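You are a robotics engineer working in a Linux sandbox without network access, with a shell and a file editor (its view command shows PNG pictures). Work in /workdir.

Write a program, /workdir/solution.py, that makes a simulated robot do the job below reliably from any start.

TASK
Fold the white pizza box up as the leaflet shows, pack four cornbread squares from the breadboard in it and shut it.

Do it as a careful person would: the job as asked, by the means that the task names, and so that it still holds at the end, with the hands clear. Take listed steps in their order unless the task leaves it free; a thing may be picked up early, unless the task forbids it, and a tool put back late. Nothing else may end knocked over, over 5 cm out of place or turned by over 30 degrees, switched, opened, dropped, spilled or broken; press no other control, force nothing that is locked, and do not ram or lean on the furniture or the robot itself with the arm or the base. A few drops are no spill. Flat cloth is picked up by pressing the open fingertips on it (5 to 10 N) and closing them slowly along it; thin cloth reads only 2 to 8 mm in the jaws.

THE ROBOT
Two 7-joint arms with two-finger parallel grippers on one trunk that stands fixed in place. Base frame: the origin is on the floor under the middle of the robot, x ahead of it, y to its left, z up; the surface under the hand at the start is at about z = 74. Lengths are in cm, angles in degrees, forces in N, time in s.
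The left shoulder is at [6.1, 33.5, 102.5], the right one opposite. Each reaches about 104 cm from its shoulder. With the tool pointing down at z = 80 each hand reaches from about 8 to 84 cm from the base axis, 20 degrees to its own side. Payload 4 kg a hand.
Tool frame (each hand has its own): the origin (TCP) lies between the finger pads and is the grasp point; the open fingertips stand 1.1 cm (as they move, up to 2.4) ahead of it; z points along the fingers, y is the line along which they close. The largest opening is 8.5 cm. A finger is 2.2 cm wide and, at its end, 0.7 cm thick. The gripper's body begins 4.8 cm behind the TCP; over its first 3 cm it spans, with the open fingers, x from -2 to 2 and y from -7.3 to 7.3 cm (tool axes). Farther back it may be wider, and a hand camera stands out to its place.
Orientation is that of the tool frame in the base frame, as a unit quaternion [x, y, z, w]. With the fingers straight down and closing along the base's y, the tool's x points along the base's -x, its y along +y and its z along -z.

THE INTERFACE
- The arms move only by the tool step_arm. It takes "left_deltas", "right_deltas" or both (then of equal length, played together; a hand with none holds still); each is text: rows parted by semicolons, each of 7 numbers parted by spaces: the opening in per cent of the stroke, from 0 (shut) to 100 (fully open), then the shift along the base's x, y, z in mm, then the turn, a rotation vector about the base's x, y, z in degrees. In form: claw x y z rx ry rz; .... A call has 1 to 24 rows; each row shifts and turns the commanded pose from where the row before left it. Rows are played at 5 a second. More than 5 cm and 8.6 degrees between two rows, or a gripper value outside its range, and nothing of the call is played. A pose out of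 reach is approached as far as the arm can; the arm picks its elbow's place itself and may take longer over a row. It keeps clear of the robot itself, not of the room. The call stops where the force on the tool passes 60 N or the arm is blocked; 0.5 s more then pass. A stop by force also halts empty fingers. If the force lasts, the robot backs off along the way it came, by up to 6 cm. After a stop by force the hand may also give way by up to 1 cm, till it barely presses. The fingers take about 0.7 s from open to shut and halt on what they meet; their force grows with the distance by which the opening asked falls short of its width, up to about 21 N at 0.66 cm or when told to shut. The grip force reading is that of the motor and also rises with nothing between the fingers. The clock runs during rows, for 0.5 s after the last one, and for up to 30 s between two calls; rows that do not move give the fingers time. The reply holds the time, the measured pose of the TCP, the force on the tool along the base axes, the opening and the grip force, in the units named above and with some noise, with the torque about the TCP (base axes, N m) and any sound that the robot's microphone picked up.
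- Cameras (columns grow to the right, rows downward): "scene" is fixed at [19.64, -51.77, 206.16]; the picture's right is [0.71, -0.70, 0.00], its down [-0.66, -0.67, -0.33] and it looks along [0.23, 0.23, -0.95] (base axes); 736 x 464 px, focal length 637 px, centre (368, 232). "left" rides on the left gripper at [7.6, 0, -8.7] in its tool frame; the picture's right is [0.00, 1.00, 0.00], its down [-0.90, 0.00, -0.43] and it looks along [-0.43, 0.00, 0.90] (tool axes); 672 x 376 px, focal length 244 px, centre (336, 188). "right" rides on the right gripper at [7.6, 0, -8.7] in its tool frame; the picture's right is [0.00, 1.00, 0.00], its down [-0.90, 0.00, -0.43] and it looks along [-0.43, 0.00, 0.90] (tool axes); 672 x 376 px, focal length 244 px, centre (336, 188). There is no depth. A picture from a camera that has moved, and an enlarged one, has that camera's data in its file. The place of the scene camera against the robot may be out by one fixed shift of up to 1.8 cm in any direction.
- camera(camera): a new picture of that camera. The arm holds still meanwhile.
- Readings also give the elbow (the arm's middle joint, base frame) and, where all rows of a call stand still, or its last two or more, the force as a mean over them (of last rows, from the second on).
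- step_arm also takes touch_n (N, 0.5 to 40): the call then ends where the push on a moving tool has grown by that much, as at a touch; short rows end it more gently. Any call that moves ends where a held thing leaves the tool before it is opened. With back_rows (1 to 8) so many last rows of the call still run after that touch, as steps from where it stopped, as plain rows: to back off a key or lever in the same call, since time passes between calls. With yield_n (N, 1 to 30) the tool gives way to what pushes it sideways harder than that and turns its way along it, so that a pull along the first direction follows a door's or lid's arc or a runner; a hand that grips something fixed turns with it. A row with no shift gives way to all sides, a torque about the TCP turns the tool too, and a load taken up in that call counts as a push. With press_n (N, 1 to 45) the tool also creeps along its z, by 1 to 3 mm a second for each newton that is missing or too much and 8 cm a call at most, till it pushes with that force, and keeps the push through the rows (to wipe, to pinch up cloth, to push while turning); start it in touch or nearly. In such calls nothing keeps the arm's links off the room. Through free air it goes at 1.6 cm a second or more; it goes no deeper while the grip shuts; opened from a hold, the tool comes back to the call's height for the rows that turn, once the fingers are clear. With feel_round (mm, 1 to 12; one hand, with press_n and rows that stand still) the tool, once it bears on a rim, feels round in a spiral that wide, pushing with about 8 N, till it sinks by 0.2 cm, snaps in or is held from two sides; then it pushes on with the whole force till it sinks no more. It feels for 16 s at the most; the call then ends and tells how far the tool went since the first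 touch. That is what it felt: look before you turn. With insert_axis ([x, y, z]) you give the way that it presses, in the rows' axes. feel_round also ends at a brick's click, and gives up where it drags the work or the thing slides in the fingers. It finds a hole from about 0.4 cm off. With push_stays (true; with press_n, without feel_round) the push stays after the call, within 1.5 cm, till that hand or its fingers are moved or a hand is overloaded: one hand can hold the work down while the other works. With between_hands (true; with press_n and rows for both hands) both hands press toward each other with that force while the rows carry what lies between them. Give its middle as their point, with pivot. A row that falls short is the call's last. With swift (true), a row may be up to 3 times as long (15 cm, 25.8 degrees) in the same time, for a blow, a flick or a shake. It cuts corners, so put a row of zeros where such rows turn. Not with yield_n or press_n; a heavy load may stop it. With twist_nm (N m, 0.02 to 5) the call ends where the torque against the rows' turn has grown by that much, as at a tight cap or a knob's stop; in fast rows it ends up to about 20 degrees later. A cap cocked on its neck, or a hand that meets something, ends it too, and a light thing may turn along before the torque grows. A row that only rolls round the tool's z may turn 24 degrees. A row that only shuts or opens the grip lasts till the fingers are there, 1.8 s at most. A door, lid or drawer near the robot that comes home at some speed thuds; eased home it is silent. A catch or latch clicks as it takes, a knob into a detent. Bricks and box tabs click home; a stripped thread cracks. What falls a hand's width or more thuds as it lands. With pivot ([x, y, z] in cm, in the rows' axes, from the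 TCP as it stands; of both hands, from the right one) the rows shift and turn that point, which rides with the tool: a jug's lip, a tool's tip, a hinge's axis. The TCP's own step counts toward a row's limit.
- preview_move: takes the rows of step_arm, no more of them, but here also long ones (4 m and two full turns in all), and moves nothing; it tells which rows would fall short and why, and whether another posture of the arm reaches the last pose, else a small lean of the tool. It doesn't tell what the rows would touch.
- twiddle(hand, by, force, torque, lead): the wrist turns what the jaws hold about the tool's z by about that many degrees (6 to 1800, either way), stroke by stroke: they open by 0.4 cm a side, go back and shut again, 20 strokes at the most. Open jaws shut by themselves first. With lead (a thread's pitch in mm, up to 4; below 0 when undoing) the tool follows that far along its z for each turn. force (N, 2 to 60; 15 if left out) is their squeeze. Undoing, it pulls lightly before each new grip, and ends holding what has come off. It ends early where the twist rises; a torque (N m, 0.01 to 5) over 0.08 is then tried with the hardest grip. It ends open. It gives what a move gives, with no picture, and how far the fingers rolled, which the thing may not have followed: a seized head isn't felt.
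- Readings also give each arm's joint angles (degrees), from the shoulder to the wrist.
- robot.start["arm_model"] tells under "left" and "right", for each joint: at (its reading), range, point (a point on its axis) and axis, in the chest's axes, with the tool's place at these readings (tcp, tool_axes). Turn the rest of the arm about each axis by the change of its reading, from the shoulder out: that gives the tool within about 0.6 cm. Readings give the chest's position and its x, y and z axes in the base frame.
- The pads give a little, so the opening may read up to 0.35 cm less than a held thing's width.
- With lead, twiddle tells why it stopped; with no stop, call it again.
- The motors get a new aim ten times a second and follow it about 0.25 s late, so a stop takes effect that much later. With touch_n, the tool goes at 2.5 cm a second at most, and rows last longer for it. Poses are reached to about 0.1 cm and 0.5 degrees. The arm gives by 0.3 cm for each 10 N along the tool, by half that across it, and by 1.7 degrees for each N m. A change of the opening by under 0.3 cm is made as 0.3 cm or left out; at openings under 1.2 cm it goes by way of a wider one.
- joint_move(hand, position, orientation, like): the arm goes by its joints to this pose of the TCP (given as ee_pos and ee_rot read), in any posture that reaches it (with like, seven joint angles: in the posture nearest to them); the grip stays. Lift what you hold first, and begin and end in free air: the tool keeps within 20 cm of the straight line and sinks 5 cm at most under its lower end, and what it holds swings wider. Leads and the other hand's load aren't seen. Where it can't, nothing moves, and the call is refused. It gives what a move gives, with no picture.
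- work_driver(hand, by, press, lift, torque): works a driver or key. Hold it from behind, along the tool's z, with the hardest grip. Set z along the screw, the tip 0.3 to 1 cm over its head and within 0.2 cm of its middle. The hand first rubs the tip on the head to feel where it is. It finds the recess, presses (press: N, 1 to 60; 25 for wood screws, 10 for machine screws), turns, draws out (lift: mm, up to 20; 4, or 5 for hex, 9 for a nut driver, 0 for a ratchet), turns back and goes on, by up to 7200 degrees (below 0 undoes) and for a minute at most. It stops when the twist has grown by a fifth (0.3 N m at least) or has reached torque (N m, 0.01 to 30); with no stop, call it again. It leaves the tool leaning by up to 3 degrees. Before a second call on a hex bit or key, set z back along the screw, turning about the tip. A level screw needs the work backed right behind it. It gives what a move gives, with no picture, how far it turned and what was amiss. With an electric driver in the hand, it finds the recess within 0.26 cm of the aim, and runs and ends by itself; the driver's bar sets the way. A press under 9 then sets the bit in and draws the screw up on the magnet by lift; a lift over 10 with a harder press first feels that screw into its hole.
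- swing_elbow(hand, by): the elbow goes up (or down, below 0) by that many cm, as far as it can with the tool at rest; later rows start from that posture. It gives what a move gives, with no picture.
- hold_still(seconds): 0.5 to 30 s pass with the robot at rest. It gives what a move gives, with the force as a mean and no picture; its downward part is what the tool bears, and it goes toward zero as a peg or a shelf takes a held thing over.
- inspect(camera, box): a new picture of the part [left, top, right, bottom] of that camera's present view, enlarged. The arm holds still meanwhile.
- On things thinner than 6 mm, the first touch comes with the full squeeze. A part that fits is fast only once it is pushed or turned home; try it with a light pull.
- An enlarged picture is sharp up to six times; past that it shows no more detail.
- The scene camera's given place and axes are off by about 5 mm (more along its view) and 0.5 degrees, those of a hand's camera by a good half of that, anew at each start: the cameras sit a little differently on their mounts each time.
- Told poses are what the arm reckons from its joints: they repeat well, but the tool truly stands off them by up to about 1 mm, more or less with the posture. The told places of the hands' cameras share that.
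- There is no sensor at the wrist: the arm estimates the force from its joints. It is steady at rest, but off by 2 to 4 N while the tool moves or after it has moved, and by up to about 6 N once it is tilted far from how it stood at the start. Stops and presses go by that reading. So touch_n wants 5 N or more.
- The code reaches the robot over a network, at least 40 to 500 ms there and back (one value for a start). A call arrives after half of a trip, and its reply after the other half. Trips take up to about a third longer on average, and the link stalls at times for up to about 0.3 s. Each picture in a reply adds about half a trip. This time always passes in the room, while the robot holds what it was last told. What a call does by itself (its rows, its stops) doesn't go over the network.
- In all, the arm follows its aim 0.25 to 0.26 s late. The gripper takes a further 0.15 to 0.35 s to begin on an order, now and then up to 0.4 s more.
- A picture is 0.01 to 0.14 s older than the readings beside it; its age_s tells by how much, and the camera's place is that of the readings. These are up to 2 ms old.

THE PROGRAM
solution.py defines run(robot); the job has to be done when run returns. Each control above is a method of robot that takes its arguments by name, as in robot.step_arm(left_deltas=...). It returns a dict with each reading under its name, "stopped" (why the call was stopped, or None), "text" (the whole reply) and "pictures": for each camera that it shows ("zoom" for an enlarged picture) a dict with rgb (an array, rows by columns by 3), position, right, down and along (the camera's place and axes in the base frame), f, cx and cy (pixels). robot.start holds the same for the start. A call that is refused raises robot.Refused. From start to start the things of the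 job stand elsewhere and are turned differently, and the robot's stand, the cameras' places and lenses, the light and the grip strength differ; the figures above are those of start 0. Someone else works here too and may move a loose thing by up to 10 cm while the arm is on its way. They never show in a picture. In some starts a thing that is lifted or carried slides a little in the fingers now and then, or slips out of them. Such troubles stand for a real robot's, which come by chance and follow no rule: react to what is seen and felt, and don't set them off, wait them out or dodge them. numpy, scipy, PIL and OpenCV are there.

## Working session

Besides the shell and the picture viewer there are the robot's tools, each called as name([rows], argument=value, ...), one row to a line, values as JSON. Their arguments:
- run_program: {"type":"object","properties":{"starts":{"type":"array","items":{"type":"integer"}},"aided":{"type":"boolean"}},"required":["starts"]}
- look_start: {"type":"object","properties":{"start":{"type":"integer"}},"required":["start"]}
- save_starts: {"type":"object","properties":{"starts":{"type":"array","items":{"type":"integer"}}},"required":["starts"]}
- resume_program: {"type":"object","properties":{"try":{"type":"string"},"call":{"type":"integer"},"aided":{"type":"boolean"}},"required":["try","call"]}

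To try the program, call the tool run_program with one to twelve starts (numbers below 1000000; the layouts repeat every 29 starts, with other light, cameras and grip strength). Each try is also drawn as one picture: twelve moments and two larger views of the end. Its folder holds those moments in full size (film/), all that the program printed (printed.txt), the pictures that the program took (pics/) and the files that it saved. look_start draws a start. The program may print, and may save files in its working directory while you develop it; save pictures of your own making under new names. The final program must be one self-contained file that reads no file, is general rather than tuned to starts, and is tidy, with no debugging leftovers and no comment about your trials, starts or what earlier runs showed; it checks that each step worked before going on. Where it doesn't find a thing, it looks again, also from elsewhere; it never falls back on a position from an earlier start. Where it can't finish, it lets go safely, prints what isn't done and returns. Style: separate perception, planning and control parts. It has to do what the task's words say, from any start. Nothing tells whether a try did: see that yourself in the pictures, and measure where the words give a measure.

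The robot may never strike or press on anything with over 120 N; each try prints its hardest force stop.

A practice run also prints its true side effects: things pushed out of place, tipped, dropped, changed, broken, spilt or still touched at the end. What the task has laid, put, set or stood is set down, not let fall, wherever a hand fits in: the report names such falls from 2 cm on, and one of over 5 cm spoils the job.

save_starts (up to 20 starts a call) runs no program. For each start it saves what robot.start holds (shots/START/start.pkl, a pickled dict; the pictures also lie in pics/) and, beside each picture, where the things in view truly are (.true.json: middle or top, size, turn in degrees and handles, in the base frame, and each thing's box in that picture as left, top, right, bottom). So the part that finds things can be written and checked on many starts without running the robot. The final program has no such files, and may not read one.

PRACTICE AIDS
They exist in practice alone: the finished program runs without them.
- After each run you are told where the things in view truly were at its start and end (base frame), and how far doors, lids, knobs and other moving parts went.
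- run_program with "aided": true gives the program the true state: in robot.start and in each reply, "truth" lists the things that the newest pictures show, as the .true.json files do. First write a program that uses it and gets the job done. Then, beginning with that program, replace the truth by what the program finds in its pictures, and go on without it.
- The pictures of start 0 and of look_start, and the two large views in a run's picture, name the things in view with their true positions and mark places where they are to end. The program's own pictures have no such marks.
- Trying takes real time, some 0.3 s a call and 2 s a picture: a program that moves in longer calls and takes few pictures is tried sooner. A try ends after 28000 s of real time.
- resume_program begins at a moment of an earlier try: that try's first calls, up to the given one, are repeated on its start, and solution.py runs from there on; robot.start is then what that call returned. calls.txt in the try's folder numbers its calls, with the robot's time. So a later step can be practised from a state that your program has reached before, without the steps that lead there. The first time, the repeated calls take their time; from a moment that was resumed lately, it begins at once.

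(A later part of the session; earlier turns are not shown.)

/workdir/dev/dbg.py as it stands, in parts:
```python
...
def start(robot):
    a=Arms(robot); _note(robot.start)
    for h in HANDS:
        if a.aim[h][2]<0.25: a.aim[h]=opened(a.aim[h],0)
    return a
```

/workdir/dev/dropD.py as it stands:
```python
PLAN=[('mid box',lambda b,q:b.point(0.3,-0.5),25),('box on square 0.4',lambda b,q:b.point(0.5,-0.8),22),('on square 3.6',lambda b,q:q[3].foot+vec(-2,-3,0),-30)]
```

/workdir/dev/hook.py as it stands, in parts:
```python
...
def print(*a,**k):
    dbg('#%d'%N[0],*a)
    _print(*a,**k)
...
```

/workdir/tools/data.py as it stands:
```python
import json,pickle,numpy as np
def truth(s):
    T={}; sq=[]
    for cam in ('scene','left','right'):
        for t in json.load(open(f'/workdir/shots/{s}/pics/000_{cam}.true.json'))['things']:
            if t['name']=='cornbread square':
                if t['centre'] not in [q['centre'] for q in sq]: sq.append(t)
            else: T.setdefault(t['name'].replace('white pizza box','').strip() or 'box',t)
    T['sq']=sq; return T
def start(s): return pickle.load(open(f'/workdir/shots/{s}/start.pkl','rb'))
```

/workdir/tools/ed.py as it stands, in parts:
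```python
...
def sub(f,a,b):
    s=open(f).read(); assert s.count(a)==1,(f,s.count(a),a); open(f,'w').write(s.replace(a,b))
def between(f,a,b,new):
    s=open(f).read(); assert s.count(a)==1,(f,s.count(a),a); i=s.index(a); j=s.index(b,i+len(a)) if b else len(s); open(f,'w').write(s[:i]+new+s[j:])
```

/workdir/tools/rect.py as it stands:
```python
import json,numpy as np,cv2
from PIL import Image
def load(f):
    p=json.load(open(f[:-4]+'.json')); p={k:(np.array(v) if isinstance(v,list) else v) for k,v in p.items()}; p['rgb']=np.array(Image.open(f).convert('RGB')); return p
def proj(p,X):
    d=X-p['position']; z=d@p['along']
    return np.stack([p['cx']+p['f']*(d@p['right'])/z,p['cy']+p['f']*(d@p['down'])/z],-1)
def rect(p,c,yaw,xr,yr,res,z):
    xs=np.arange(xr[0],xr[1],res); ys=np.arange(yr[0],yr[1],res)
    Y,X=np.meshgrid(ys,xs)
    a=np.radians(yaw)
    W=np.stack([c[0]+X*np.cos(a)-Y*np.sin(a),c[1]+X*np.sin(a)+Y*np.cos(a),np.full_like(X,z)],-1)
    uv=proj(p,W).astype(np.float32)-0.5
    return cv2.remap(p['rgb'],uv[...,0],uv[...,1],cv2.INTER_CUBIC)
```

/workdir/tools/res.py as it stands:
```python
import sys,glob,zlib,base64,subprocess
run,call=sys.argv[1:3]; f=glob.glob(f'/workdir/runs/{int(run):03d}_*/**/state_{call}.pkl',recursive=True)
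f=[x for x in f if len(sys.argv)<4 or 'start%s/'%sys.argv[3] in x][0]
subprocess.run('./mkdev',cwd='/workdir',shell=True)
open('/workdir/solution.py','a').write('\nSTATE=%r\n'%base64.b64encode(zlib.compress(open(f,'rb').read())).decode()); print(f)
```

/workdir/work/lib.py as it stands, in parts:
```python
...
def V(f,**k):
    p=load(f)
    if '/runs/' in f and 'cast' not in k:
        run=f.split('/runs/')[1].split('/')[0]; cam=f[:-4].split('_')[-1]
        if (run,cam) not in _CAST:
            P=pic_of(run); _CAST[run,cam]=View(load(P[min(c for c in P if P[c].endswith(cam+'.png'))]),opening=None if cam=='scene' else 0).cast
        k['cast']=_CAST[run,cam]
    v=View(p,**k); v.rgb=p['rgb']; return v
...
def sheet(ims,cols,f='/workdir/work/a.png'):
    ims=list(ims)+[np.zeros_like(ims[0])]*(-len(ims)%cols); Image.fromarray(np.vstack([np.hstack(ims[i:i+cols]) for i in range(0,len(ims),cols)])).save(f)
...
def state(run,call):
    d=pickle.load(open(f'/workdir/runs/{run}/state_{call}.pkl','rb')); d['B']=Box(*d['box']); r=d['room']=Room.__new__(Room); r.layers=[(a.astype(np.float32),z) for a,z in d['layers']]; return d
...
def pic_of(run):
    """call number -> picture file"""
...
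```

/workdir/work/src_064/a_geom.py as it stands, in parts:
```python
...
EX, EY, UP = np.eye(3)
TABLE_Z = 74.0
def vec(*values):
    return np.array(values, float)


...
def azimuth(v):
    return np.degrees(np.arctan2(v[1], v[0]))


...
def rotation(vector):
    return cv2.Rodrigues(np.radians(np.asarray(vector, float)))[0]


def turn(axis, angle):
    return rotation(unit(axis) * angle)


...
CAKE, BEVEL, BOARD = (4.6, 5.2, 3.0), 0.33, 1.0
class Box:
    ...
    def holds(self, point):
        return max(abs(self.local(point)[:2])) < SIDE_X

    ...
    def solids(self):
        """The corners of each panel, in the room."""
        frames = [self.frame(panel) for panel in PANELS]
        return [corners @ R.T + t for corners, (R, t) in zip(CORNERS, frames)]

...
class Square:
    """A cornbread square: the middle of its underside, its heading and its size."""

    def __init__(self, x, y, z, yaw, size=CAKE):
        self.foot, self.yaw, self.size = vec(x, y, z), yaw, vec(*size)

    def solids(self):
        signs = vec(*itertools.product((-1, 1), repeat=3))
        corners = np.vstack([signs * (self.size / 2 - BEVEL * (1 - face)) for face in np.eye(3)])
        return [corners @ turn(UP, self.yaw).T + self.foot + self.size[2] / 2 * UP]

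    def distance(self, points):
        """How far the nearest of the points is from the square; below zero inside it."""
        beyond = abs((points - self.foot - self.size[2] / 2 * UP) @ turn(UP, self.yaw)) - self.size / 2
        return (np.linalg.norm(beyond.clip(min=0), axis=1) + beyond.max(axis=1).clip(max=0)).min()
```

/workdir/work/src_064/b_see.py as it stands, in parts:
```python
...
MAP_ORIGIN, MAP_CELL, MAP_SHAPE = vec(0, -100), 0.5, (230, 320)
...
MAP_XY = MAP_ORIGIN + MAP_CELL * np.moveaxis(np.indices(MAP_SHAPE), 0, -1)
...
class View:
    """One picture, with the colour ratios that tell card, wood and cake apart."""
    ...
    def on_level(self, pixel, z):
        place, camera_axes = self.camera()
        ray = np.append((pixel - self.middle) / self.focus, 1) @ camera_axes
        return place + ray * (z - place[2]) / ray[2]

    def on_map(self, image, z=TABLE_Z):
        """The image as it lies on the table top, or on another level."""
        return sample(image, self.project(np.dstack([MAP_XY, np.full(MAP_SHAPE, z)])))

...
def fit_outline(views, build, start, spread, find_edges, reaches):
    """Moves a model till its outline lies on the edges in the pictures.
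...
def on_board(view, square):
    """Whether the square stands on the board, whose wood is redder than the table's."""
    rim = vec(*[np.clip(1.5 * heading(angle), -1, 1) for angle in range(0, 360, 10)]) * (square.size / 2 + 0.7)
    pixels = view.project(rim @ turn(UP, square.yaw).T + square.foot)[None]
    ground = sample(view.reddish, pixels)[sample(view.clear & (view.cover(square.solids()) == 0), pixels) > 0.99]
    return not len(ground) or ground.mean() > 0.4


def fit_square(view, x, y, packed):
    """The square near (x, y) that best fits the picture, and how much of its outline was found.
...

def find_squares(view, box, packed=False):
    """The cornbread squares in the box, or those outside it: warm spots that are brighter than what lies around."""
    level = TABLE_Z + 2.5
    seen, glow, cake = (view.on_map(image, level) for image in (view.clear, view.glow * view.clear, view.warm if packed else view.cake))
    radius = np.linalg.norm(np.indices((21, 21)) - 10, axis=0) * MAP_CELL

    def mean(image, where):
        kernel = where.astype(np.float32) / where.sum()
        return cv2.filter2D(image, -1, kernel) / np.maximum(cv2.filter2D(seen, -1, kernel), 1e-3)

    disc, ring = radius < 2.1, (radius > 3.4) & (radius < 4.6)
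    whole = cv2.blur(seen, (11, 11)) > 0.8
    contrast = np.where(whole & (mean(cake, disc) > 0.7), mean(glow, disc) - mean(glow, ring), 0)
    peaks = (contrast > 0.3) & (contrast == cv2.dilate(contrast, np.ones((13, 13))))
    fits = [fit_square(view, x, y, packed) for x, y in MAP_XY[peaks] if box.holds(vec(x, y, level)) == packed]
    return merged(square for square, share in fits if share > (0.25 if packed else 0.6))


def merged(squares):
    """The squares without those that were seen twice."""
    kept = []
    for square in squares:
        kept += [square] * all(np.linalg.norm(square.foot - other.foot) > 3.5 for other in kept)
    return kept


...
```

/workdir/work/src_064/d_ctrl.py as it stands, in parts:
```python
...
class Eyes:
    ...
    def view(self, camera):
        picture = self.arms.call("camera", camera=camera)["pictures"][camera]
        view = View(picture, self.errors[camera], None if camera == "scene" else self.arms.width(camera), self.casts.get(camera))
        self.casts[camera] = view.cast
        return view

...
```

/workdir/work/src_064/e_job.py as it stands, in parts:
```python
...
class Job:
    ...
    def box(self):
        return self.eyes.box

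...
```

```bash
cd /workdir && grep REC runs/068_start84/log.txt | cut -c1-400; tail -32 runs/068_start84/log.txt | cut -c1-260 | sed 's/J\[[^]]*\]//' ; python3 tools/res.py 62 506 82 && cat dev/drop.py dev/dropD.py >> solution.py
```

```text
REC place [17, 19, 21] [([50.9, -22.8, 75.8], -1.0, 0, [74.3, 77.3]), ([69.7, 7.0, 76.5], -9.0, 0, [75.0, 78.0]), ([62.6, 17.0, 76.5], -7.0, 0, [75.0, 78.0]), ([70.6, 16.2, 76.5], -3.0, 0, [75.0, 78.0])]
REC box on square 2.9 [35, 37, 39] [([50.9, -22.8, 75.8], -1.0, 0, [74.3, 77.3]), ([50.1, -17.2, 76.9], 4.0, 90, [74.3, 79.5]), ([62.6, 17.0, 76.5], -7.0, 0, [75.0, 78.0]), ([70.6, 16.2, 76.5], -3.0, 0, [75.0, 78.0])]
#27 t=897 take/hold_square L e(0,0,0.1) F(-1,0,-1) w4.75/0  | (47.6 -19.6 179) fw=89 iw=94 lfe=90 llw=94 lf=50 rlw=94 wt=85
#28 t=899 take/hold_square L e(0.1,0,0.1) F(-1,0,2) w4.35/10  | (47.6 -19.6 179) fw=89 iw=94 lfe=90 llw=94 lf=50 rlw=94 wt=85
#29 t=900 take/hold_square L e(0.1,0,0.1) F(-1,-1,2) w4.35/10  | (47.6 -19.6 179) fw=89 iw=94 lfe=90 llw=94 lf=50 rlw=94 wt=85
#30 t=902 drop_at/carry L e(0,0,0.1) F(-1,2,-1) w4.35/10  | (47.6 -19.6 179) SQ[(69.7,7.0,81.7,171,0)] fw=89 iw=94 lfe=90 llw=94 lf=50 rlw=94 wt=85
#31 t=906 carry/travel L e(0,0,0) F(-2,-1,-2) w4.35/10  | (47.6 -19.6 179) SQ[(50.7,-20.0,81.6,11,0)] bw=39 fw=89 iw=94 lbe=85 lfe=90 ls=89 rbe=85 rfe=90 rs=89 wt=85
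#32 t=908 experiment/drop_at L e(0,0,0) F(-1,0,0) w5.29/0  | (47.6 -19.6 179) SQ[(50.1,-17.2,76.9,4,90)] bw=39 fw=89 iw=94 lbe=85 lfe=90 ls=89 rbe=85 rfe=90 rs=89 wt=85
#33 t=909 experiment/drop_at L e(0,0,0) F(0,1,-1) w5.29/0  | (47.6 -19.6 179) bw=39 fw=89 iw=94 lbe=85 lfe=90 ls=89 lf=50 rbe=85 rs=89 wt=85
#34 t=911 view_from/travel L e(0,0,0) F(-1,-1,0) w0.00/28  | (47.6 -19.6 179) fw=89 iw=94 lfe=90 ls=89 lf=50 rbe=85 rfe=90 rlw=94 rs=89 wt=85
#35 pic left record/view_from
#36 t=914 view_from/travel L e(0,0,0) F(-2,0,-1) w0.00/28  | (47.6 -19.6 179) fw=89 iw=94 lfe=90 ls=89 lf=50 rfe=90 rlw=94 rs=89 wt=85
#37 pic left record/view_from
#38 t=916 view_from/travel L e(0,0,0) F(-1,1,-1) w0.00/28  | (47.6 -19.6 179) bw=39 fw=89 iw=94 lf=50 rbe=85 rfe=90 rlw=94 rs=89 wt=85
#39 pic left record/view_from
REC box on square 2.9 [35, 37, 39] [([50.9, -22.8, 75.8], -1.0, 0, [74.3, 77.3]), ([50.1, -17.2, 76.9], 4.0, 90, [74.3, 79.5]), ([62.6, 17.0, 76.5], -7.0, 0, [75.0, 78.0]), ([70.6, 16.2, 76.5], -3.0, 0, [75.0, 78.0])]
#40 t=920 rest/travel   | (47.6 -19.6 179) bw=39 lbe=85 llw=94 lf=50 rbe=85 rlw=94 rs=89
#41 t=922 experiment/rest   | (47.6 -19.6 179) bw=39 lbe=85 llw=94 lf=50 rbe=85 rlw=94 rs=89
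#42 t=927 drop_at/travel L e(0,0,0) F(0,0,0) w6.08/0  | (47.6 -19.6 179) fw=89 iw=94 lfe=90 llw=94 lf=50 rlw=94 wt=85
#43 t=928 take/travel L e(0,0,0) F(0,0,-1) w6.08/0  | (47.6 -19.6 179) fw=89 iw=94 lfe=90 llw=94 lf=50 rlw=94 wt=85
#44 t=932 take/lower L e(0,0,-0.1) F(0,-1,0) w6.08/0  | (47.6 -19.6 179) fw=89 iw=94 lfe=90 llw=94 lf=50 rlw=94 wt=85
#45 t=933 take/hold_square L e(0,0,-0.1) F(0,0,-1) w4.67/0  | (47.6 -19.6 179) SQ[(62.7,17.0,76.5,174,0)] fw=89 iw=94 lfe=90 llw=94 lf=50 rlw=94 wt=85
#46 t=935 take/hold_square L e(0,0,-0.1) F(0,0,-1) w4.67/0  | (47.6 -19.6 179) fw=89 iw=94 lfe=90 llw=94 lf=50 rlw=94 wt=85
#47 t=936 take/hold_square L e(0,0,0) F(0,0,-1) w4.35/10  | (47.6 -19.6 179) SQ[(62.8,17.0,76.5,174,0)] fw=89 iw=94 lfe=90 llw=94 lf=50 rlw=94 wt=85
#48 t=938 take/hold_square L e(0,0,0) F(0,0,-1) w4.35/9  | (47.6 -19.6 179) fw=89 iw=94 lfe=90 llw=94 lf=50 rlw=94 wt=85
#49 t=939 drop_at/carry L e(0,-0.1,0) F(0,0,-2) w4.24/1  | (47.6 -19.6 179) SQ[(62.8,16.7,76.5,174,0)] fw=89 iw=94 lfe=90 llw=94 lf=50 rlw=94 wt=85
#50 t=941 carry/hold_square L e(-0.1,-0.1,-0.1) F(0,0,-2) w3.73/0  | (47.6 -19.6 179) fw=89 iw=94 lfe=90 llw=94 lf=50 rlw=94 wt=85
#51 t=942 carry/hold_square L e(-0.1,-0.1,0) F(0,0,-2) w3.73/0  | (47.6 -19.6 179) fw=89 iw=94 lfe=90 llw=94 lf=50 rlw=94 wt=85
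#51 Stopped because the square slipped out. Not done: x.
#52 t=943 let_go/unload L e(0,-0.1,-0.1) F(0,-1,-2) w3.73/0  | (47.6 -19.6 179) fw=89 iw=94 lfe=90 llw=94 lf=50 rlw=94 wt=85
#53 t=944 let_go/unload L e(0,-0.1,-0.1) F(0,0,-1) w3.73/0  | (47.6 -19.6 179) fw=89 iw=94 lfe=90 llw=94 lf=50 rlw=94 wt=85
#54 t=946 let_go/draw_back L e(0,0,0) F(-1,0,-2) w3.73/0  | (47.6 -19.6 179) bw=39 lfe=90 llw=94 lf=50 rbe=85 rlw=94 wt=85
#55 t=950 rest/travel   | (47.6 -19.6 179) bw=39 lbe=85 llw=94 lf=50 rbe=85 rlw=94 rs=89
#55 END t=950 calls=55 real=1139
/workdir/runs/062_start82/state_506.pkl
```

resume_program(try="062_start82", call=506, aided=true)

```text
start 82: the program ran to its end; ended at 1437 s after 58 calls; force stops 0; side effects: cornbread was dropped, not set down; cornbread square was let fall 6 cm into its place; cornbread square was let fall 2 cm into its place; cornbread square was let fall 4 cm into its place; picture: runs/069_start82/film.png
truly, at the start (base frame, cm): white pizza box middle [70.0, -28.9, 74.1], turned 146.0 degrees; cornbread square middle [70.5, 5.0, 76.5], turned 80.0 degrees; white pizza box inside top [69.9, -29.1, 74.3], turned 146.0 degrees; cornbread square middle [60.4, -1.8, 76.5], turned 82.0 degrees; cornbread square middle [61.3, 6.1, 76.5], turned 86.0 degrees; cornbread square middle [69.6, -2.9, 76.5], turned 85.0 degrees; white pizza box right back ear middle [54.3, -32.4, 74.1], turned to 0.0 degrees (shut 90.0, open 0.0); white pizza box right side middle [60.8, -22.7, 74.1], turned to 0.0 degrees (shut 90.0, open 0.0); breadboard middle [65.5, 1.6, 74.5], turned 83.0 degrees; napkin middle [65.7, 22.2, 75.8], its own corners [[69.8, 24.4, 74.1], [75.3, 18.4, 74.1], [67.2, 13.4, 74.1], [54.6, 31.0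, 74.1]], 29% lying open; white pizza box right lid wing middle [48.7, -42.4, 74.1], turned to 0.0 degrees (shut 90.0, open 0.0); white pizza box back wall middle [63.5, -38.6, 74.1], turned to -0.0 degrees (shut 90.0, open 0.0); white pizza box right front ear middle [67.3, -13.0, 74.1], turned to -0.0 degrees (shut 90.0, open 0.0); white pizza box lid middle [57.3, -47.8, 74.1], turned to 0.0 degrees (shut 90.0, open 0.0); white pizza box front wall middle [76.5, -19.3, 74.1], turned to -0.0 degrees (shut 90.0, open 0.0); white pizza box wall top middle [78.0, -17.0, 74.1], turned to -0.0 degrees (shut 90.0, open 0.0)
truly, at the end (base frame, cm): white pizza box middle [47.8, -20.6, 74.1], turned -180.0 degrees; cornbread square middle [47.7, -20.1, 75.8], turned 34.0 degrees; white pizza box inside top [47.8, -20.8, 74.3], turned -180.0 degrees; cornbread square middle [47.8, -19.9, 78.8], turned 22.0 degrees; cornbread square middle [66.9, -0.1, 77.6], turned -21.0 degrees; cornbread square middle [70.5, 5.1, 76.5], turned 80.0 degrees; white pizza box lid flap middle [47.9, -47.1, 90.1], turned to 50.6 degrees (shut 90.0, open 0.0); white pizza box right lid wing middle [39.8, -39.4, 84.4], turned to 94.2 degrees (shut 90.0, open 0.0); white pizza box lid middle [47.8, -40.4, 82.7], turned to -0.2 degrees (shut 90.0, open 0.0); white pizza box left lid wing middle [55.9, -39.4, 84.4], turned to 94.3 degrees (shut 90.0, open 0.0); white pizza box right back ear middle [41.9, -29.7, 76.6], turned to 85.1 degrees (shut 90.0, open 0.0); white pizza box back wall middle [47.8, -31.7, 75.7], turned to 39.1 degrees (shut 90.0, open 0.0); white pizza box left back ear middle [53.8, -29.7, 76.6], turned to 84.9 degrees (shut 90.0, open 0.0); napkin middle [65.7, 22.2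, 75.8], its own corners [[69.8, 24.4, 74.1], [75.3, 18.4, 74.1], [67.2, 13.4, 74.1], [54.6, 31.0, 74.1]], 29% lying open; white pizza box right side middle [39.1, -20.7, 76.6], turned to 89.2 degrees (shut 90.0, open 0.0); white pizza box wall top middle [47.8, -11.8, 79.1], turned to 87.6 degrees (shut 90.0, open 0.0)
truly, parts that move: white pizza box right back ear turns from 90 (shut) to 0 (open) degrees: 0 at the start, -27.9 to 141.5 on the way, 85.1 at the end; white pizza box right side turns from 90 (shut) to 0 (open) degrees: 0 at the start, 0 to 146.6 on the way, 89.2 at the end; white pizza box right lid wing turns from 90 (shut) to 0 (open) degrees: 0 at the start, 0 to 158.9 on the way, 94.2 at the end; white pizza box back wall turns from 90 (shut) to 0 (open) degrees: -0 at the start, -0.5 to 90.5 on the way, 39.1 at the end; white pizza box right front ear turns from 90 (shut) to 0 (open) degrees: -0 at the start, -27.9 to 141.6 on the way, 89.6 at the end; white pizza box lid turns from 90 (shut) to 0 (open) degrees: 0 at the start, -0.2 to 0.5 on the way, -0.2 at the end; white pizza box front wall turns from 90 (shut) to 0 (open) degrees: -0 at the start, -0 to 90.6 on the way, 89.4 at the end; white pizza box wall top turns from 90 (shut) to 0 (open) degrees: -0 at the start, -0 to 89.2 on the way, 87.6 at the end
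END t=1437 calls=58 real=1577
```

```bash
cd /workdir && diff -rq src work/src_064 && echo "src unchanged"; grep REC runs/069_start82/log.txt | cut -c1-330; python3 - <<'E'
exec(open('work/lib.py').read())
import ast
ims=[]
for run in ('068_start84','069_start82'):
    P=pic_of(run)
    for l in open(f'runs/{run}/log.txt'):
        if l.startswith('REC') and not l.startswith('REC place') and 'mid box' not in l:
            cs=ast.literal_eval(_re.search(r'\[[\d, ]+\]',l)[0])
            ims+=[cv2.resize(load(P[c])['rgb'][70:210,246:426],None,fx=2,fy=2,interpolation=cv2.INTER_CUBIC) for c in cs]
sheet(ims,3)
E
```

```text
src unchanged
REC mid box [15, 17, 19] [([47.7, -20.1, 75.8], 34.0, 0, [74.3, 77.3]), ([69.6, -2.9, 76.5], 85.0, 0, [75.0, 78.0]), ([61.3, 6.1, 76.5], 86.0, 0, [75.0, 78.0]), ([70.5, 5.0, 76.5], 80.0, 0, [75.0, 78.0])]
REC box on square 0.4 [33, 35, 37] [([47.7, -20.1, 75.8], 34.0, 0, [74.3, 77.3]), ([47.8, -19.9, 78.8], 22.0, 0, [77.3, 80.3]), ([61.3, 6.1, 76.5], 86.0, 0, [75.0, 78.0]), ([70.5, 5.0, 76.5], 80.0, 0, [75.0, 78.0])]
REC on square 3.6 [51, 53, 55] [([47.7, -20.1, 75.8], 34.0, 0, [74.3, 77.3]), ([47.8, -19.9, 78.8], 22.0, 0, [77.3, 80.3]), ([66.9, -0.1, 77.6], -21.0, 90, [75.0, 80.2]), ([70.5, 5.1, 76.5], 80.0, 0, [75.0, 78.0])]
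```

View /workdir/work/a.png

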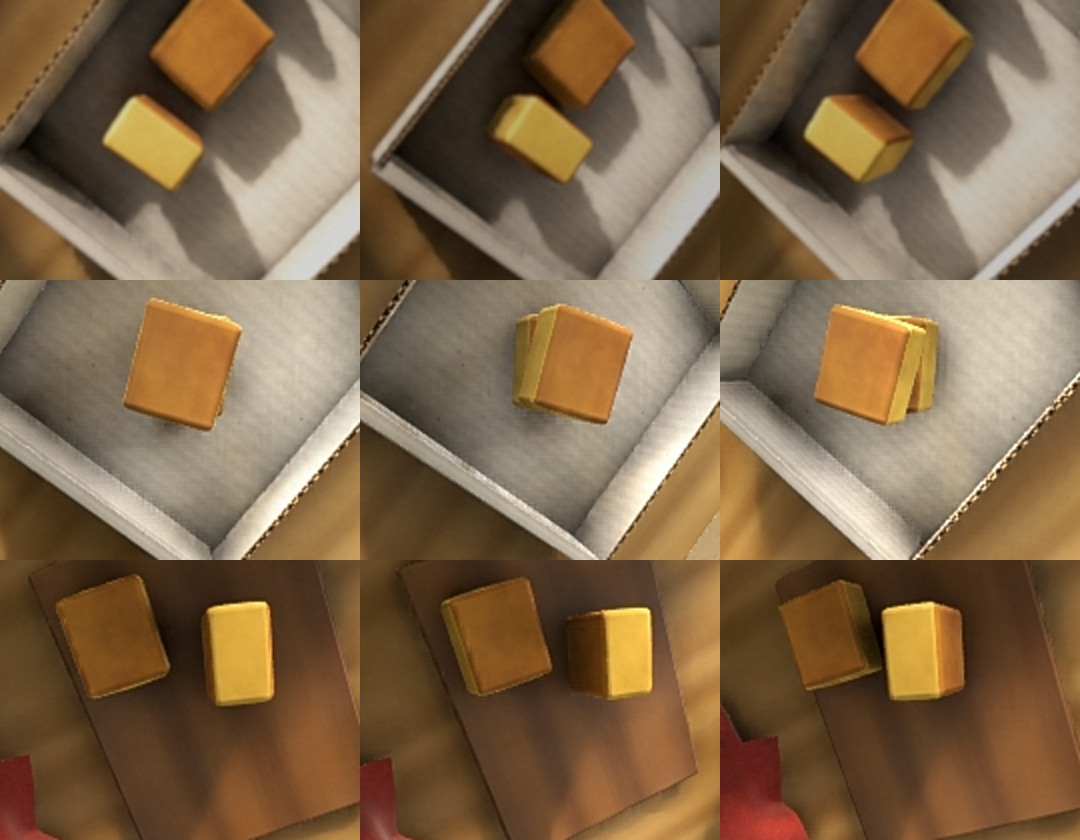

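```bash
cd /workdir && cat tools/ed.py && python3 - <<'E'
import sys; sys.path.insert(0,'tools')
from ed import *
sub(A,'''    """A cornbread square: the middle of its underside, its heading and its size."""

    def __init__(self, x, y, z, yaw, size=CAKE):
        self.foot, self.yaw, self.size = vec(x, y, z), yaw, vec(*size)
''','''    """A cornbread square: the middle of its underside, its heading, its size and how it has tumbled about its centre."""

    def __init__(self, x, y, z, yaw, size=CAKE, tumble=np.eye(3)):
        self.foot, self.yaw, self.size = vec(x, y, z), yaw, vec(*size)
        self.centre, self.R = self.foot + self.size[2] / 2 * UP, tumble @ turn(UP, yaw)

    def tilt(self):
        return np.degrees(np.arccos(min(abs(self.R[2, 2]), 1)))
''')
sub(A,"return [corners @ turn(UP, self.yaw).T + self.foot + self.size[2] / 2 * UP]","return [corners @ self.R.T + self.centre]")
sub(A,"abs((points - self.foot - self.size[2] / 2 * UP) @ turn(UP, self.yaw))","abs((points - self.centre) @ self.R)")
sub(B,"rim @ turn(UP, square.yaw).T + square.foot","rim @ square.R.T + square.foot")
sub(B,'''def find_squares(view, box, packed=False):
    """The cornbread squares in the box, or those outside it: warm spots that are brighter than what lies around."""
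    level = TABLE_Z + 2.5
    seen, glow, cake = (view.on_map(image, level) for image in (view.clear, view.glow * view.clear, view.warm if packed else view.cake))
''','''def cake_contrast(view, colour, level):
    """On the map of this level: by how much a patch of the colour, as big as a square, outglows what lies around."""
    seen, glow, cake = (view.on_map(image, level) for image in (view.clear, view.glow * view.clear, colour))
''')
sub(B,'''    contrast = np.where(whole & (mean(cake, disc) > 0.7), mean(glow, disc) - mean(glow, ring), 0)
    peaks = (contrast > 0.3) & (contrast == cv2.dilate(contrast, np.ones((13, 13))))
    fits = [fit_square(view, x, y, packed) for x, y in MAP_XY[peaks] if box.holds(vec(x, y, level)) == packed]
    return merged(square for square, share in fits if share > (0.25 if packed else 0.6))
''','''    return np.where(whole & (mean(cake, disc) > 0.7), mean(glow, disc) - mean(glow, ring), 0)


def peaks(contrast, apart):
    return MAP_XY[(contrast > 0.3) & (contrast == cv2.dilate(contrast, np.ones((int(2 * apart / MAP_CELL) + 1,) * 2)))]


def find_squares(view, box, packed=False):
    """The squares that lie flat in the box, or those outside it."""
    level = TABLE_Z + 2.5
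    spots = peaks(cake_contrast(view, view.warm if packed else view.cake, level), 3)
    fits = [fit_square(view, x, y, packed) for x, y in spots if box.holds(vec(x, y, level)) == packed]
    return merged(square for square, share in fits if share > (0.25 if packed else 0.6))


def find_fallen(views, spot, others):
    """The square that fell near the spot, however it has landed among the others, if its outline shows clearly."""
    fixed = [square.solids()[0] for square in others]

    def fit(square, spread, reaches):
        def make(values):
            return Square(*values[:3], 0, tumble=rotation(values[3:]) @ square.R)

        values, found, count = fit_outline(views, lambda values: (make(values).solids() + fixed, None),
                                           [*square.foot, 0, 0, 0], np.repeat(spread, 3), View.cake_edges, reaches)
        return found - (count - found) / 2, make(values)

    def best(fits):
        return sorted(fits, key=lambda fit: -fit[0])

    tumbles = [turn(UP, yaw) @ turn(EX, tilt) for yaw in range(0, 180, 45) for tilt in (0, 70, 110)]
    guesses = [Square(x, y, level - CAKE[2] / 2, 0, tumble=tumble) for level in TABLE_Z + vec(2.5, 5)
               for x, y in peaks(np.mean([cake_contrast(view, view.warm, level) for view in views], axis=0), 2)
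               if np.hypot(x - spot[0], y - spot[1]) < 9 for tumble in tumbles]
    rough = best(fit(square, (2, 25), (9, 5)) for square in guesses)[:4]
    fine = best(fit(Square(*square.foot, yaw, tumble=square.R), (2, 25), (5, 3, 2.5)) for _, square in rough for yaw in (0, 90))
    return fine, fit(Square(*spot[:2], 0, 0), (1e-3, 1e-3), (2.5,))[0], len(guesses)
''')
E
cat > work/t46.py <<'E'
exec(open('work/lib.py').read())
import ast
CASES=[]
for run,st in (('065_start87',('062_start87',369)),('066_start87',('062_start87',369)),('068_start84',('062_start84',350)),('069_start82',('062_start82',506))):
    P=pic_of(run); d=state(*st); seen=set()
    for l in open(f'runs/{run}/log.txt'):
        if l.startswith('REC') and l not in seen:
            seen.add(l); m=_re.search(r'\[[\d, ]+\]',l); cs=ast.literal_eval(m[0]); tr=ast.literal_eval(l[m.end():].strip())
            CASES.append((run,l[4:m.start()],[P[c] for c in cs],tr,d,len(seen)-1))
def views_of(c): return [V(f,error=c[4]['errors']['left'],opening=0,cast=c[4]['casts']['left']) for f in c[2]]
def split(c):
    name,tr,k=c[1],c[3],c[5]
    return tr[k],[t for i,t in enumerate(tr) if i!=k]
def as_sq(t): return Square(*t[0][:2],t[0][2]-1.5,0,tumble=turn(UP,t[1])@turn(EX,t[2]))
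if __name__=='__main__':
  ims=[]
  for c in CASES:
    vs=views_of(c); t,o=split(c); others=[as_sq(q) for q in o]
    spot=vs[0].on_level(vs[0].middle,TABLE_Z)
    t0=time.time(); fine,base,n=find_fallen(vs,vec(*t[0])+vec(2,-2,0),others)
    print(c[0][:3],c[1],t[:3],'n',n,'%.0fs'%(time.time()-t0),'base',base)
    for s,q in fine[:3]: print('      %.0f'%(s-base),np.round(q.centre-t[0],2),'tilt %.0f'%q.tilt(),'x az %.0f up %.2f'%(azimuth(q.R[:,0])%180,q.R[2,0]))
E
python3 work/t46.py
```

```text
A,B,C,D,E=('/workdir/src/%s.py'%n for n in ('a_geom','b_see','c_plan','d_ctrl','e_job')); H='/workdir/dev/hook.py'
def sub(f,a,b):
    s=open(f).read(); assert s.count(a)==1,(f,s.count(a),a); open(f,'w').write(s.replace(a,b))
def between(f,a,b,new):
    s=open(f).read(); assert s.count(a)==1,(f,s.count(a),a); i=s.index(a); j=s.index(b,i+len(a)) if b else len(s); open(f,'w').write(s[:i]+new+s[j:])
065 wall in 0.8  ([51.3, -14.1, 76.9], -15.0, 90) n 36 7s base 156.0
      116 [ 0.01  0.01 -0.06] tilt 90 x az 165 up -0.01
      116 [ 0.01  0.01 -0.06] tilt 90 x az 165 up -0.01
      116 [ 0.02  0.01 -0.06] tilt 90 x az 165 up 0.01
065 wall out 0.8  ([42.3, -6.5, 76.6], 5.0, 90) n 48 5s base 112.5
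      98 [-0.07  0.12  0.17] tilt 86 x az 5 up 0.00
      80 [-0.1   0.38  0.24] tilt 78 x az 5 up 0.00
      80 [-0.1   0.38  0.24] tilt 78 x az 6 up 0.00
065 on square 1.6  ([61.5, 5.7, 79.5], 20.0, 0) n 24 6s base 25.5
      126 [-0.31 -0.15  0.12] tilt 12 x az 20 up 0.20
      123 [-0.25 -0.15  0.06] tilt 12 x az 20 up -0.03
      94 [-0.2  -0.14  0.15] tilt 37 x az 20 up 0.10
066 wall exact  ([51.4, -8.3, 77.2], 1.0, 71) n 24 6s base 170.5
      120 [-0.07  0.05  0.1 ] tilt 71 x az 1 up -0.03
      120 [-0.07  0.05  0.1 ] tilt 71 x az 1 up -0.03
      81 [ 0.03 -0.    0.36] tilt 69 x az 100 up 0.93
066 wall out 2  ([40.2, -6.2, 76.6], 14.0, 90) n 36 8s base 3.0
      160 [10.96 -2.38  0.55] tilt 63 x az 1 up -0.04
      118 [-0.08  0.04  0.05] tilt 89 x az 15 up -0.01
      118 [-0.08  0.04  0.05] tilt 89 x az 15 up -0.01
066 on square 2.9  ([63.4, 0.8, 77.6], 15.0, 90) n 48 10s base 113.0
      152 [-3.58  4.7  -1.05] tilt 3 x az 91 up -0.05
      152 [-3.58  4.7  -1.05] tilt 3 x az 91 up -0.05
      140 [-0.08  0.01  0.15] tilt 90 x az 15 up 0.00
068 place  ([50.9, -22.8, 75.8], -1.0, 0) n 48 9s base 177.5
      117 [ 0.03 -0.27 -0.11] tilt 1 x az 179 up 0.02
      117 [ 0.03 -0.27 -0.11] tilt 1 x az 179 up 0.02
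      85 [ 0.01 -0.41  0.27] tilt 33 x az 180 up 0.01
068 box on square 2.9  ([50.1, -17.2, 76.9], 4.0, 90) n 96 12s base 170.5
      126 [ 0.8  -5.89 -1.16] tilt 0 x az 178 up 0.01
      120 [ 0.81 -5.9  -1.2 ] tilt 1 x az 178 up 0.01
      110 [ 0.81 -5.87 -1.11] tilt 41 x az 177 up 0.03
069 mid box  ([47.7, -20.1, 75.8], 34.0, 0) n 24 6s base 43.0
      124 [ 0.1  -0.04 -0.32] tilt 3 x az 34 up 0.04
      120 [ 0.05  0.12 -0.39] tilt 11 x az 35 up 0.14
      91 [ 0.02  0.05 -0.59] tilt 45 x az 34 up 0.07
069 box on square 0.4  ([47.8, -19.9, 78.8], 22.0, 0) n 24 5s base 39.0
      164 [ 0.04 -0.   -0.23] tilt 5 x az 24 up 0.08
      163 [ 0.04 -0.   -0.23] tilt 5 x az 24 up 0.09
      160 [ 0.04 -0.03 -0.25] tilt 4 x az 24 up 0.07
069 on square 3.6  ([66.9, -0.1, 77.6], -21.0, 90) n 48 7s base 94.5
      154 [ 3.58  5.16 -1.1 ] tilt 2 x az 81 up 0.01
      153 [ 3.53  5.17 -1.08] tilt 2 x az 81 up 0.02
      112 [ 0.04 -0.13 -0.05] tilt 89 x az 159 up -0.01
```

```bash
cd /workdir && python3 - <<'E'
import sys; sys.path.insert(0,'tools')
from ed import *
between(B,'def find_fallen','def merged','''def find_fallen(views, spot, others):
    """The square that fell near the spot, however it has landed among the others, if its outline shows clearly."""
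    def fit(guess, reaches):
        def make(values):
            return Square(*values[:3], 0, tumble=rotation(values[3:]) @ guess.R)

        values, found, count = fit_outline(views, lambda values: (make(values).solids(), None), [*guess.foot, 0, 0, 0],
                                           vec(2, 2, 2, 25, 25, 25), View.cake_edges, reaches)
        return found / max(count, 20 * len(views)), make(values)

    def best(guesses, reaches):
        fits = sorted((fit(guess, reaches) for guess in guesses), key=lambda fit: -fit[0])
        return [(share, square) for share, square in fits
                if all(np.linalg.norm(square.centre - other.centre) > 2.4 for other in others)]

    tumbles = [turn(UP, yaw) @ turn(EX, tilt) for yaw in range(0, 180, 45) for tilt in (0, 70, 110)]
    rough = best([Square(x, y, level - CAKE[2] / 2, 0, tumble=tumble) for level in TABLE_Z + vec(2.5, 5)
                  for x, y in peaks(np.mean([cake_contrast(view, view.warm, level) for view in views], axis=0), 2)
                  if np.hypot(x - spot[0], y - spot[1]) < 9 for tumble in tumbles], (9, 5))
    fine = best([Square(*square.foot, yaw, tumble=square.R) for _, square in rough[:6] for yaw in (0, 90)], (5, 3, 2.5))
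    return fine,0,len(rough)


''')
s=open('work/t46.py').read().replace("'      %.0f'%(s-base)","'      %.2f'%(s-base)").replace('fine[:3]','fine[:1]+[f for f in fine if np.linalg.norm(f[1].centre-fine[0][1].centre)>0.5 or abs(f[1].R[:,0]@fine[0][1].R[:,0])<0.97 or abs(f[1].R[:,2]@fine[0][1].R[:,2])<0.97][:1]')
open('work/t46.py','w').write(s)
E
python3 work/t46.py
```

```text
065 wall in 0.8  ([51.3, -14.1, 76.9], -15.0, 90) n 36 5s base 0
      0.88 [ 0.01  0.01 -0.06] tilt 90 x az 165 up -0.01
      0.69 [-0.28  0.06  0.22] tilt 89 x az 64 up 1.00
065 wall out 0.8  ([42.3, -6.5, 76.6], 5.0, 90) n 25 4s base 0
      0.86 [-0.08  0.1   0.17] tilt 87 x az 5 up 0.00
      0.69 [-0.05 -0.34  0.25] tilt 79 x az 5 up -0.01
065 on square 1.6  ([61.5, 5.7, 79.5], 20.0, 0) n 13 3s base 0
      0.57 [-0.26 -0.11  0.14] tilt 13 x az 19 up 0.03
      0.44 [-0.29 -0.17  0.35] tilt 43 x az 12 up 0.66
066 wall exact  ([51.4, -8.3, 77.2], 1.0, 71) n 24 5s base 0
      0.90 [-0.07  0.05  0.1 ] tilt 71 x az 1 up -0.03
      0.66 [ 0.03 -0.    0.36] tilt 69 x az 100 up 0.93
066 wall out 2  ([40.2, -6.2, 76.6], 14.0, 90) n 25 6s base 0
      0.95 [-0.08  0.04  0.05] tilt 89 x az 15 up -0.01
      0.74 [-0.28 -0.04  0.29] tilt 90 x az 26 up 1.00
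066 on square 2.9  ([63.4, 0.8, 77.6], 15.0, 90) n 24 8s base 0
      0.97 [-0.08  0.01  0.14] tilt 90 x az 15 up 0.00
      0.69 [-0.36  0.    0.42] tilt 88 x az 70 up 1.00
068 place  ([50.9, -22.8, 75.8], -1.0, 0) n 48 5s base 0
      0.91 [-0.01 -0.33 -0.  ] tilt 9 x az 179 up -0.01
      0.68 [ 0.01 -0.41  0.27] tilt 33 x az 180 up 0.01
068 box on square 2.9  ([50.1, -17.2, 76.9], 4.0, 90) n 73 10s base 0
      0.83 [-0.06 -0.27  0.33] tilt 89 x az 5 up -0.02
      0.73 [ 0.2  -0.22  0.21] tilt 88 x az 58 up 1.00
069 mid box  ([47.7, -20.1, 75.8], 34.0, 0) n 24 2s base 0
      0.87 [ 0.1  -0.04 -0.32] tilt 3 x az 34 up 0.04
      0.72 [-0.03 -0.25  1.27] tilt 69 x az 126 up -0.06
069 box on square 0.4  ([47.8, -19.9, 78.8], 22.0, 0) n 19 5s base 0
      0.82 [ 0.05 -0.01 -0.23] tilt 5 x az 24 up 0.08
      0.64 [0.45 0.18 0.8 ] tilt 22 x az 116 up 0.37
069 on square 3.6  ([66.9, -0.1, 77.6], -21.0, 90) n 25 6s base 0
      0.93 [ 0.1  -0.13 -0.  ] tilt 89 x az 160 up 0.02
      0.81 [-0.03 -0.37  0.21] tilt 77 x az 159 up -0.01
```

```bash
cd /workdir && grep -l "slipped out" runs/*/log.txt runs/*/printed.txt 2>/dev/null | cut -d/ -f2 | sort -u | tr '\n' ' '; echo; for r in $(grep -l "slipped out" runs/05[5-9]*/log.txt runs/06[0-4]*/log.txt | cut -d/ -f2); do echo "== $r"; grep -B6 "slipped out" runs/$r/log.txt | grep "carry" | sed 's/J\[[^]]*\]//; s/ \(bw\|fw\|iw\|l[a-z]*\|r[a-z]*\|wt\)=-\?[0-9]*//g' | cut -c1-250; done; grep -n -i "held thing" runs/061_start85/calls.txt | tail -5 | cut -c1-200
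```

```text
050_start31 055_start40 055_start41 056_start51 057_start66 060_start73 061_start85 062_start87 068_start84 
== 055_start40
#395 t=992 transfer/carry L e(0,0,0) F(-2,-2,-1) w4.05/0  | (43.7 -10.2 200) stopped in row 4 (left hand): the held thing left the tool; the commanded pose is now the measured one
#396 t=993 transfer/carry L e(0,0,0) F(-3,-2,-1) w4.23/0  | (43.7 -10.2 200)
#397 t=994 transfer/carry L e(0,0,0) F(0,-2,-1) w4.23/0  | (43.7 -10.2 200)
== 055_start41
#403 t=1045 transfer/carry L e(0,0,0) F(1,-1,0) w4.20/0  | (39.7 -4.2 209) SQ[(68.5,12.7,76.5,162,0)] stopped in row 4 (left hand): the held thing left the tool; the commanded pose is now the measured one
#404 t=1046 transfer/carry L e(0,0,0) F(1,-1,0) w4.20/0  | (39.7 -4.2 209)
#405 t=1047 transfer/carry L e(0,0,0) F(1,-1,0) w4.20/0  | (39.7 -4.2 209)
== 056_start51
#363 t=884 transfer/carry L e(0,0,0.1) F(0,0,1) w4.40/8  | (46.6 -22.8 181) SQ[(76.4,16.2,81.7,94,0)]
#364 t=889 carry/travel L e(0,0,0) F(0,1,3) w4.12/0  | (46.6 -22.8 181) SQ[(60.5,-9.1,75.5,41,0)] stopped in row 22 (left hand): the held thing left the tool; the commanded pose is now the measured one
#365 t=890 carry/travel L e(0,0,0) F(-1,1,3) w4.12/0  | (46.6 -22.8 181)
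#366 t=893 carry/travel L e(0,0,0) F(-2,0,1) w4.12/0  | (46.6 -22.8 181)
== 057_start66
#406 t=979 transfer/carry L e(0,0,0) F(0,-3,-1) w4.12/1  | (39.6 -4.1 210) SQ[(67.0,19.2,81.7,99,0)]
== 060_start73
#401 t=936 transfer/carry L e(-0.1,0,0) F(0,0,1) w4.44/8  | (47.6 -14.4 189) SQ[(62.3,11.8,81.7,99,0)]
#402 t=938 carry/travel L e(0,0,0) F(0,0,2) w4.21/0  | (47.6 -14.4 189) SQ[(61.5,10.3,76.5,95,0)] stopped in row 5 (left hand): the held thing left the tool; the commanded pose is now the measured one
#403 t=939 carry/travel L e(0,0,0) F(0,0,2) w4.21/0  | (47.6 -14.4 189)
#404 t=944 carry/travel L e(0,0,0) F(0,0,2) w4.21/0  | (47.6 -14.4 189)
#405 t=946 carry/hold_square L e(0,0,0) F(0,0,2) w3.80/0  | (47.6 -14.4 189)
#406 t=947 carry/hold_square L e(0,0,0) F(0,0,2) w3.80/0  | (47.6 -14.4 189)
== 062_start87
#439 t=1038 transfer/carry L e(0,0,0) F(-1,0,0) w4.32/9  | (47.6 -19.9 181) SQ[(50.8,4.6,81.6,98,0)]
#440 t=1041 carry/travel L e(0,0,0) F(-2,-2,2) w4.03/0  | (47.6 -19.9 181) SQ[(47.9,-3.9,76.5,59,0)] stopped in row 10 (left hand): the held thing left the tool; the commanded pose is now the measured one
#441 t=1042 carry/travel L e(0,0,0) F(-1,-2,2) w4.03/0  | (47.6 -19.9 181)
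#442 t=1044 carry/travel L e(0,0,0) F(-1,-2,0) w4.03/0  | (47.6 -19.9 181)
#443 t=1046 carry/hold_square L e(0,0,0) F(-1,-2,0) w3.77/0  | (47.6 -19.9 181)
#444 t=1047 carry/hold_square L e(0,0,0) F(-1,-2,0) w3.77/0  | (47.6 -19.9 181)
```

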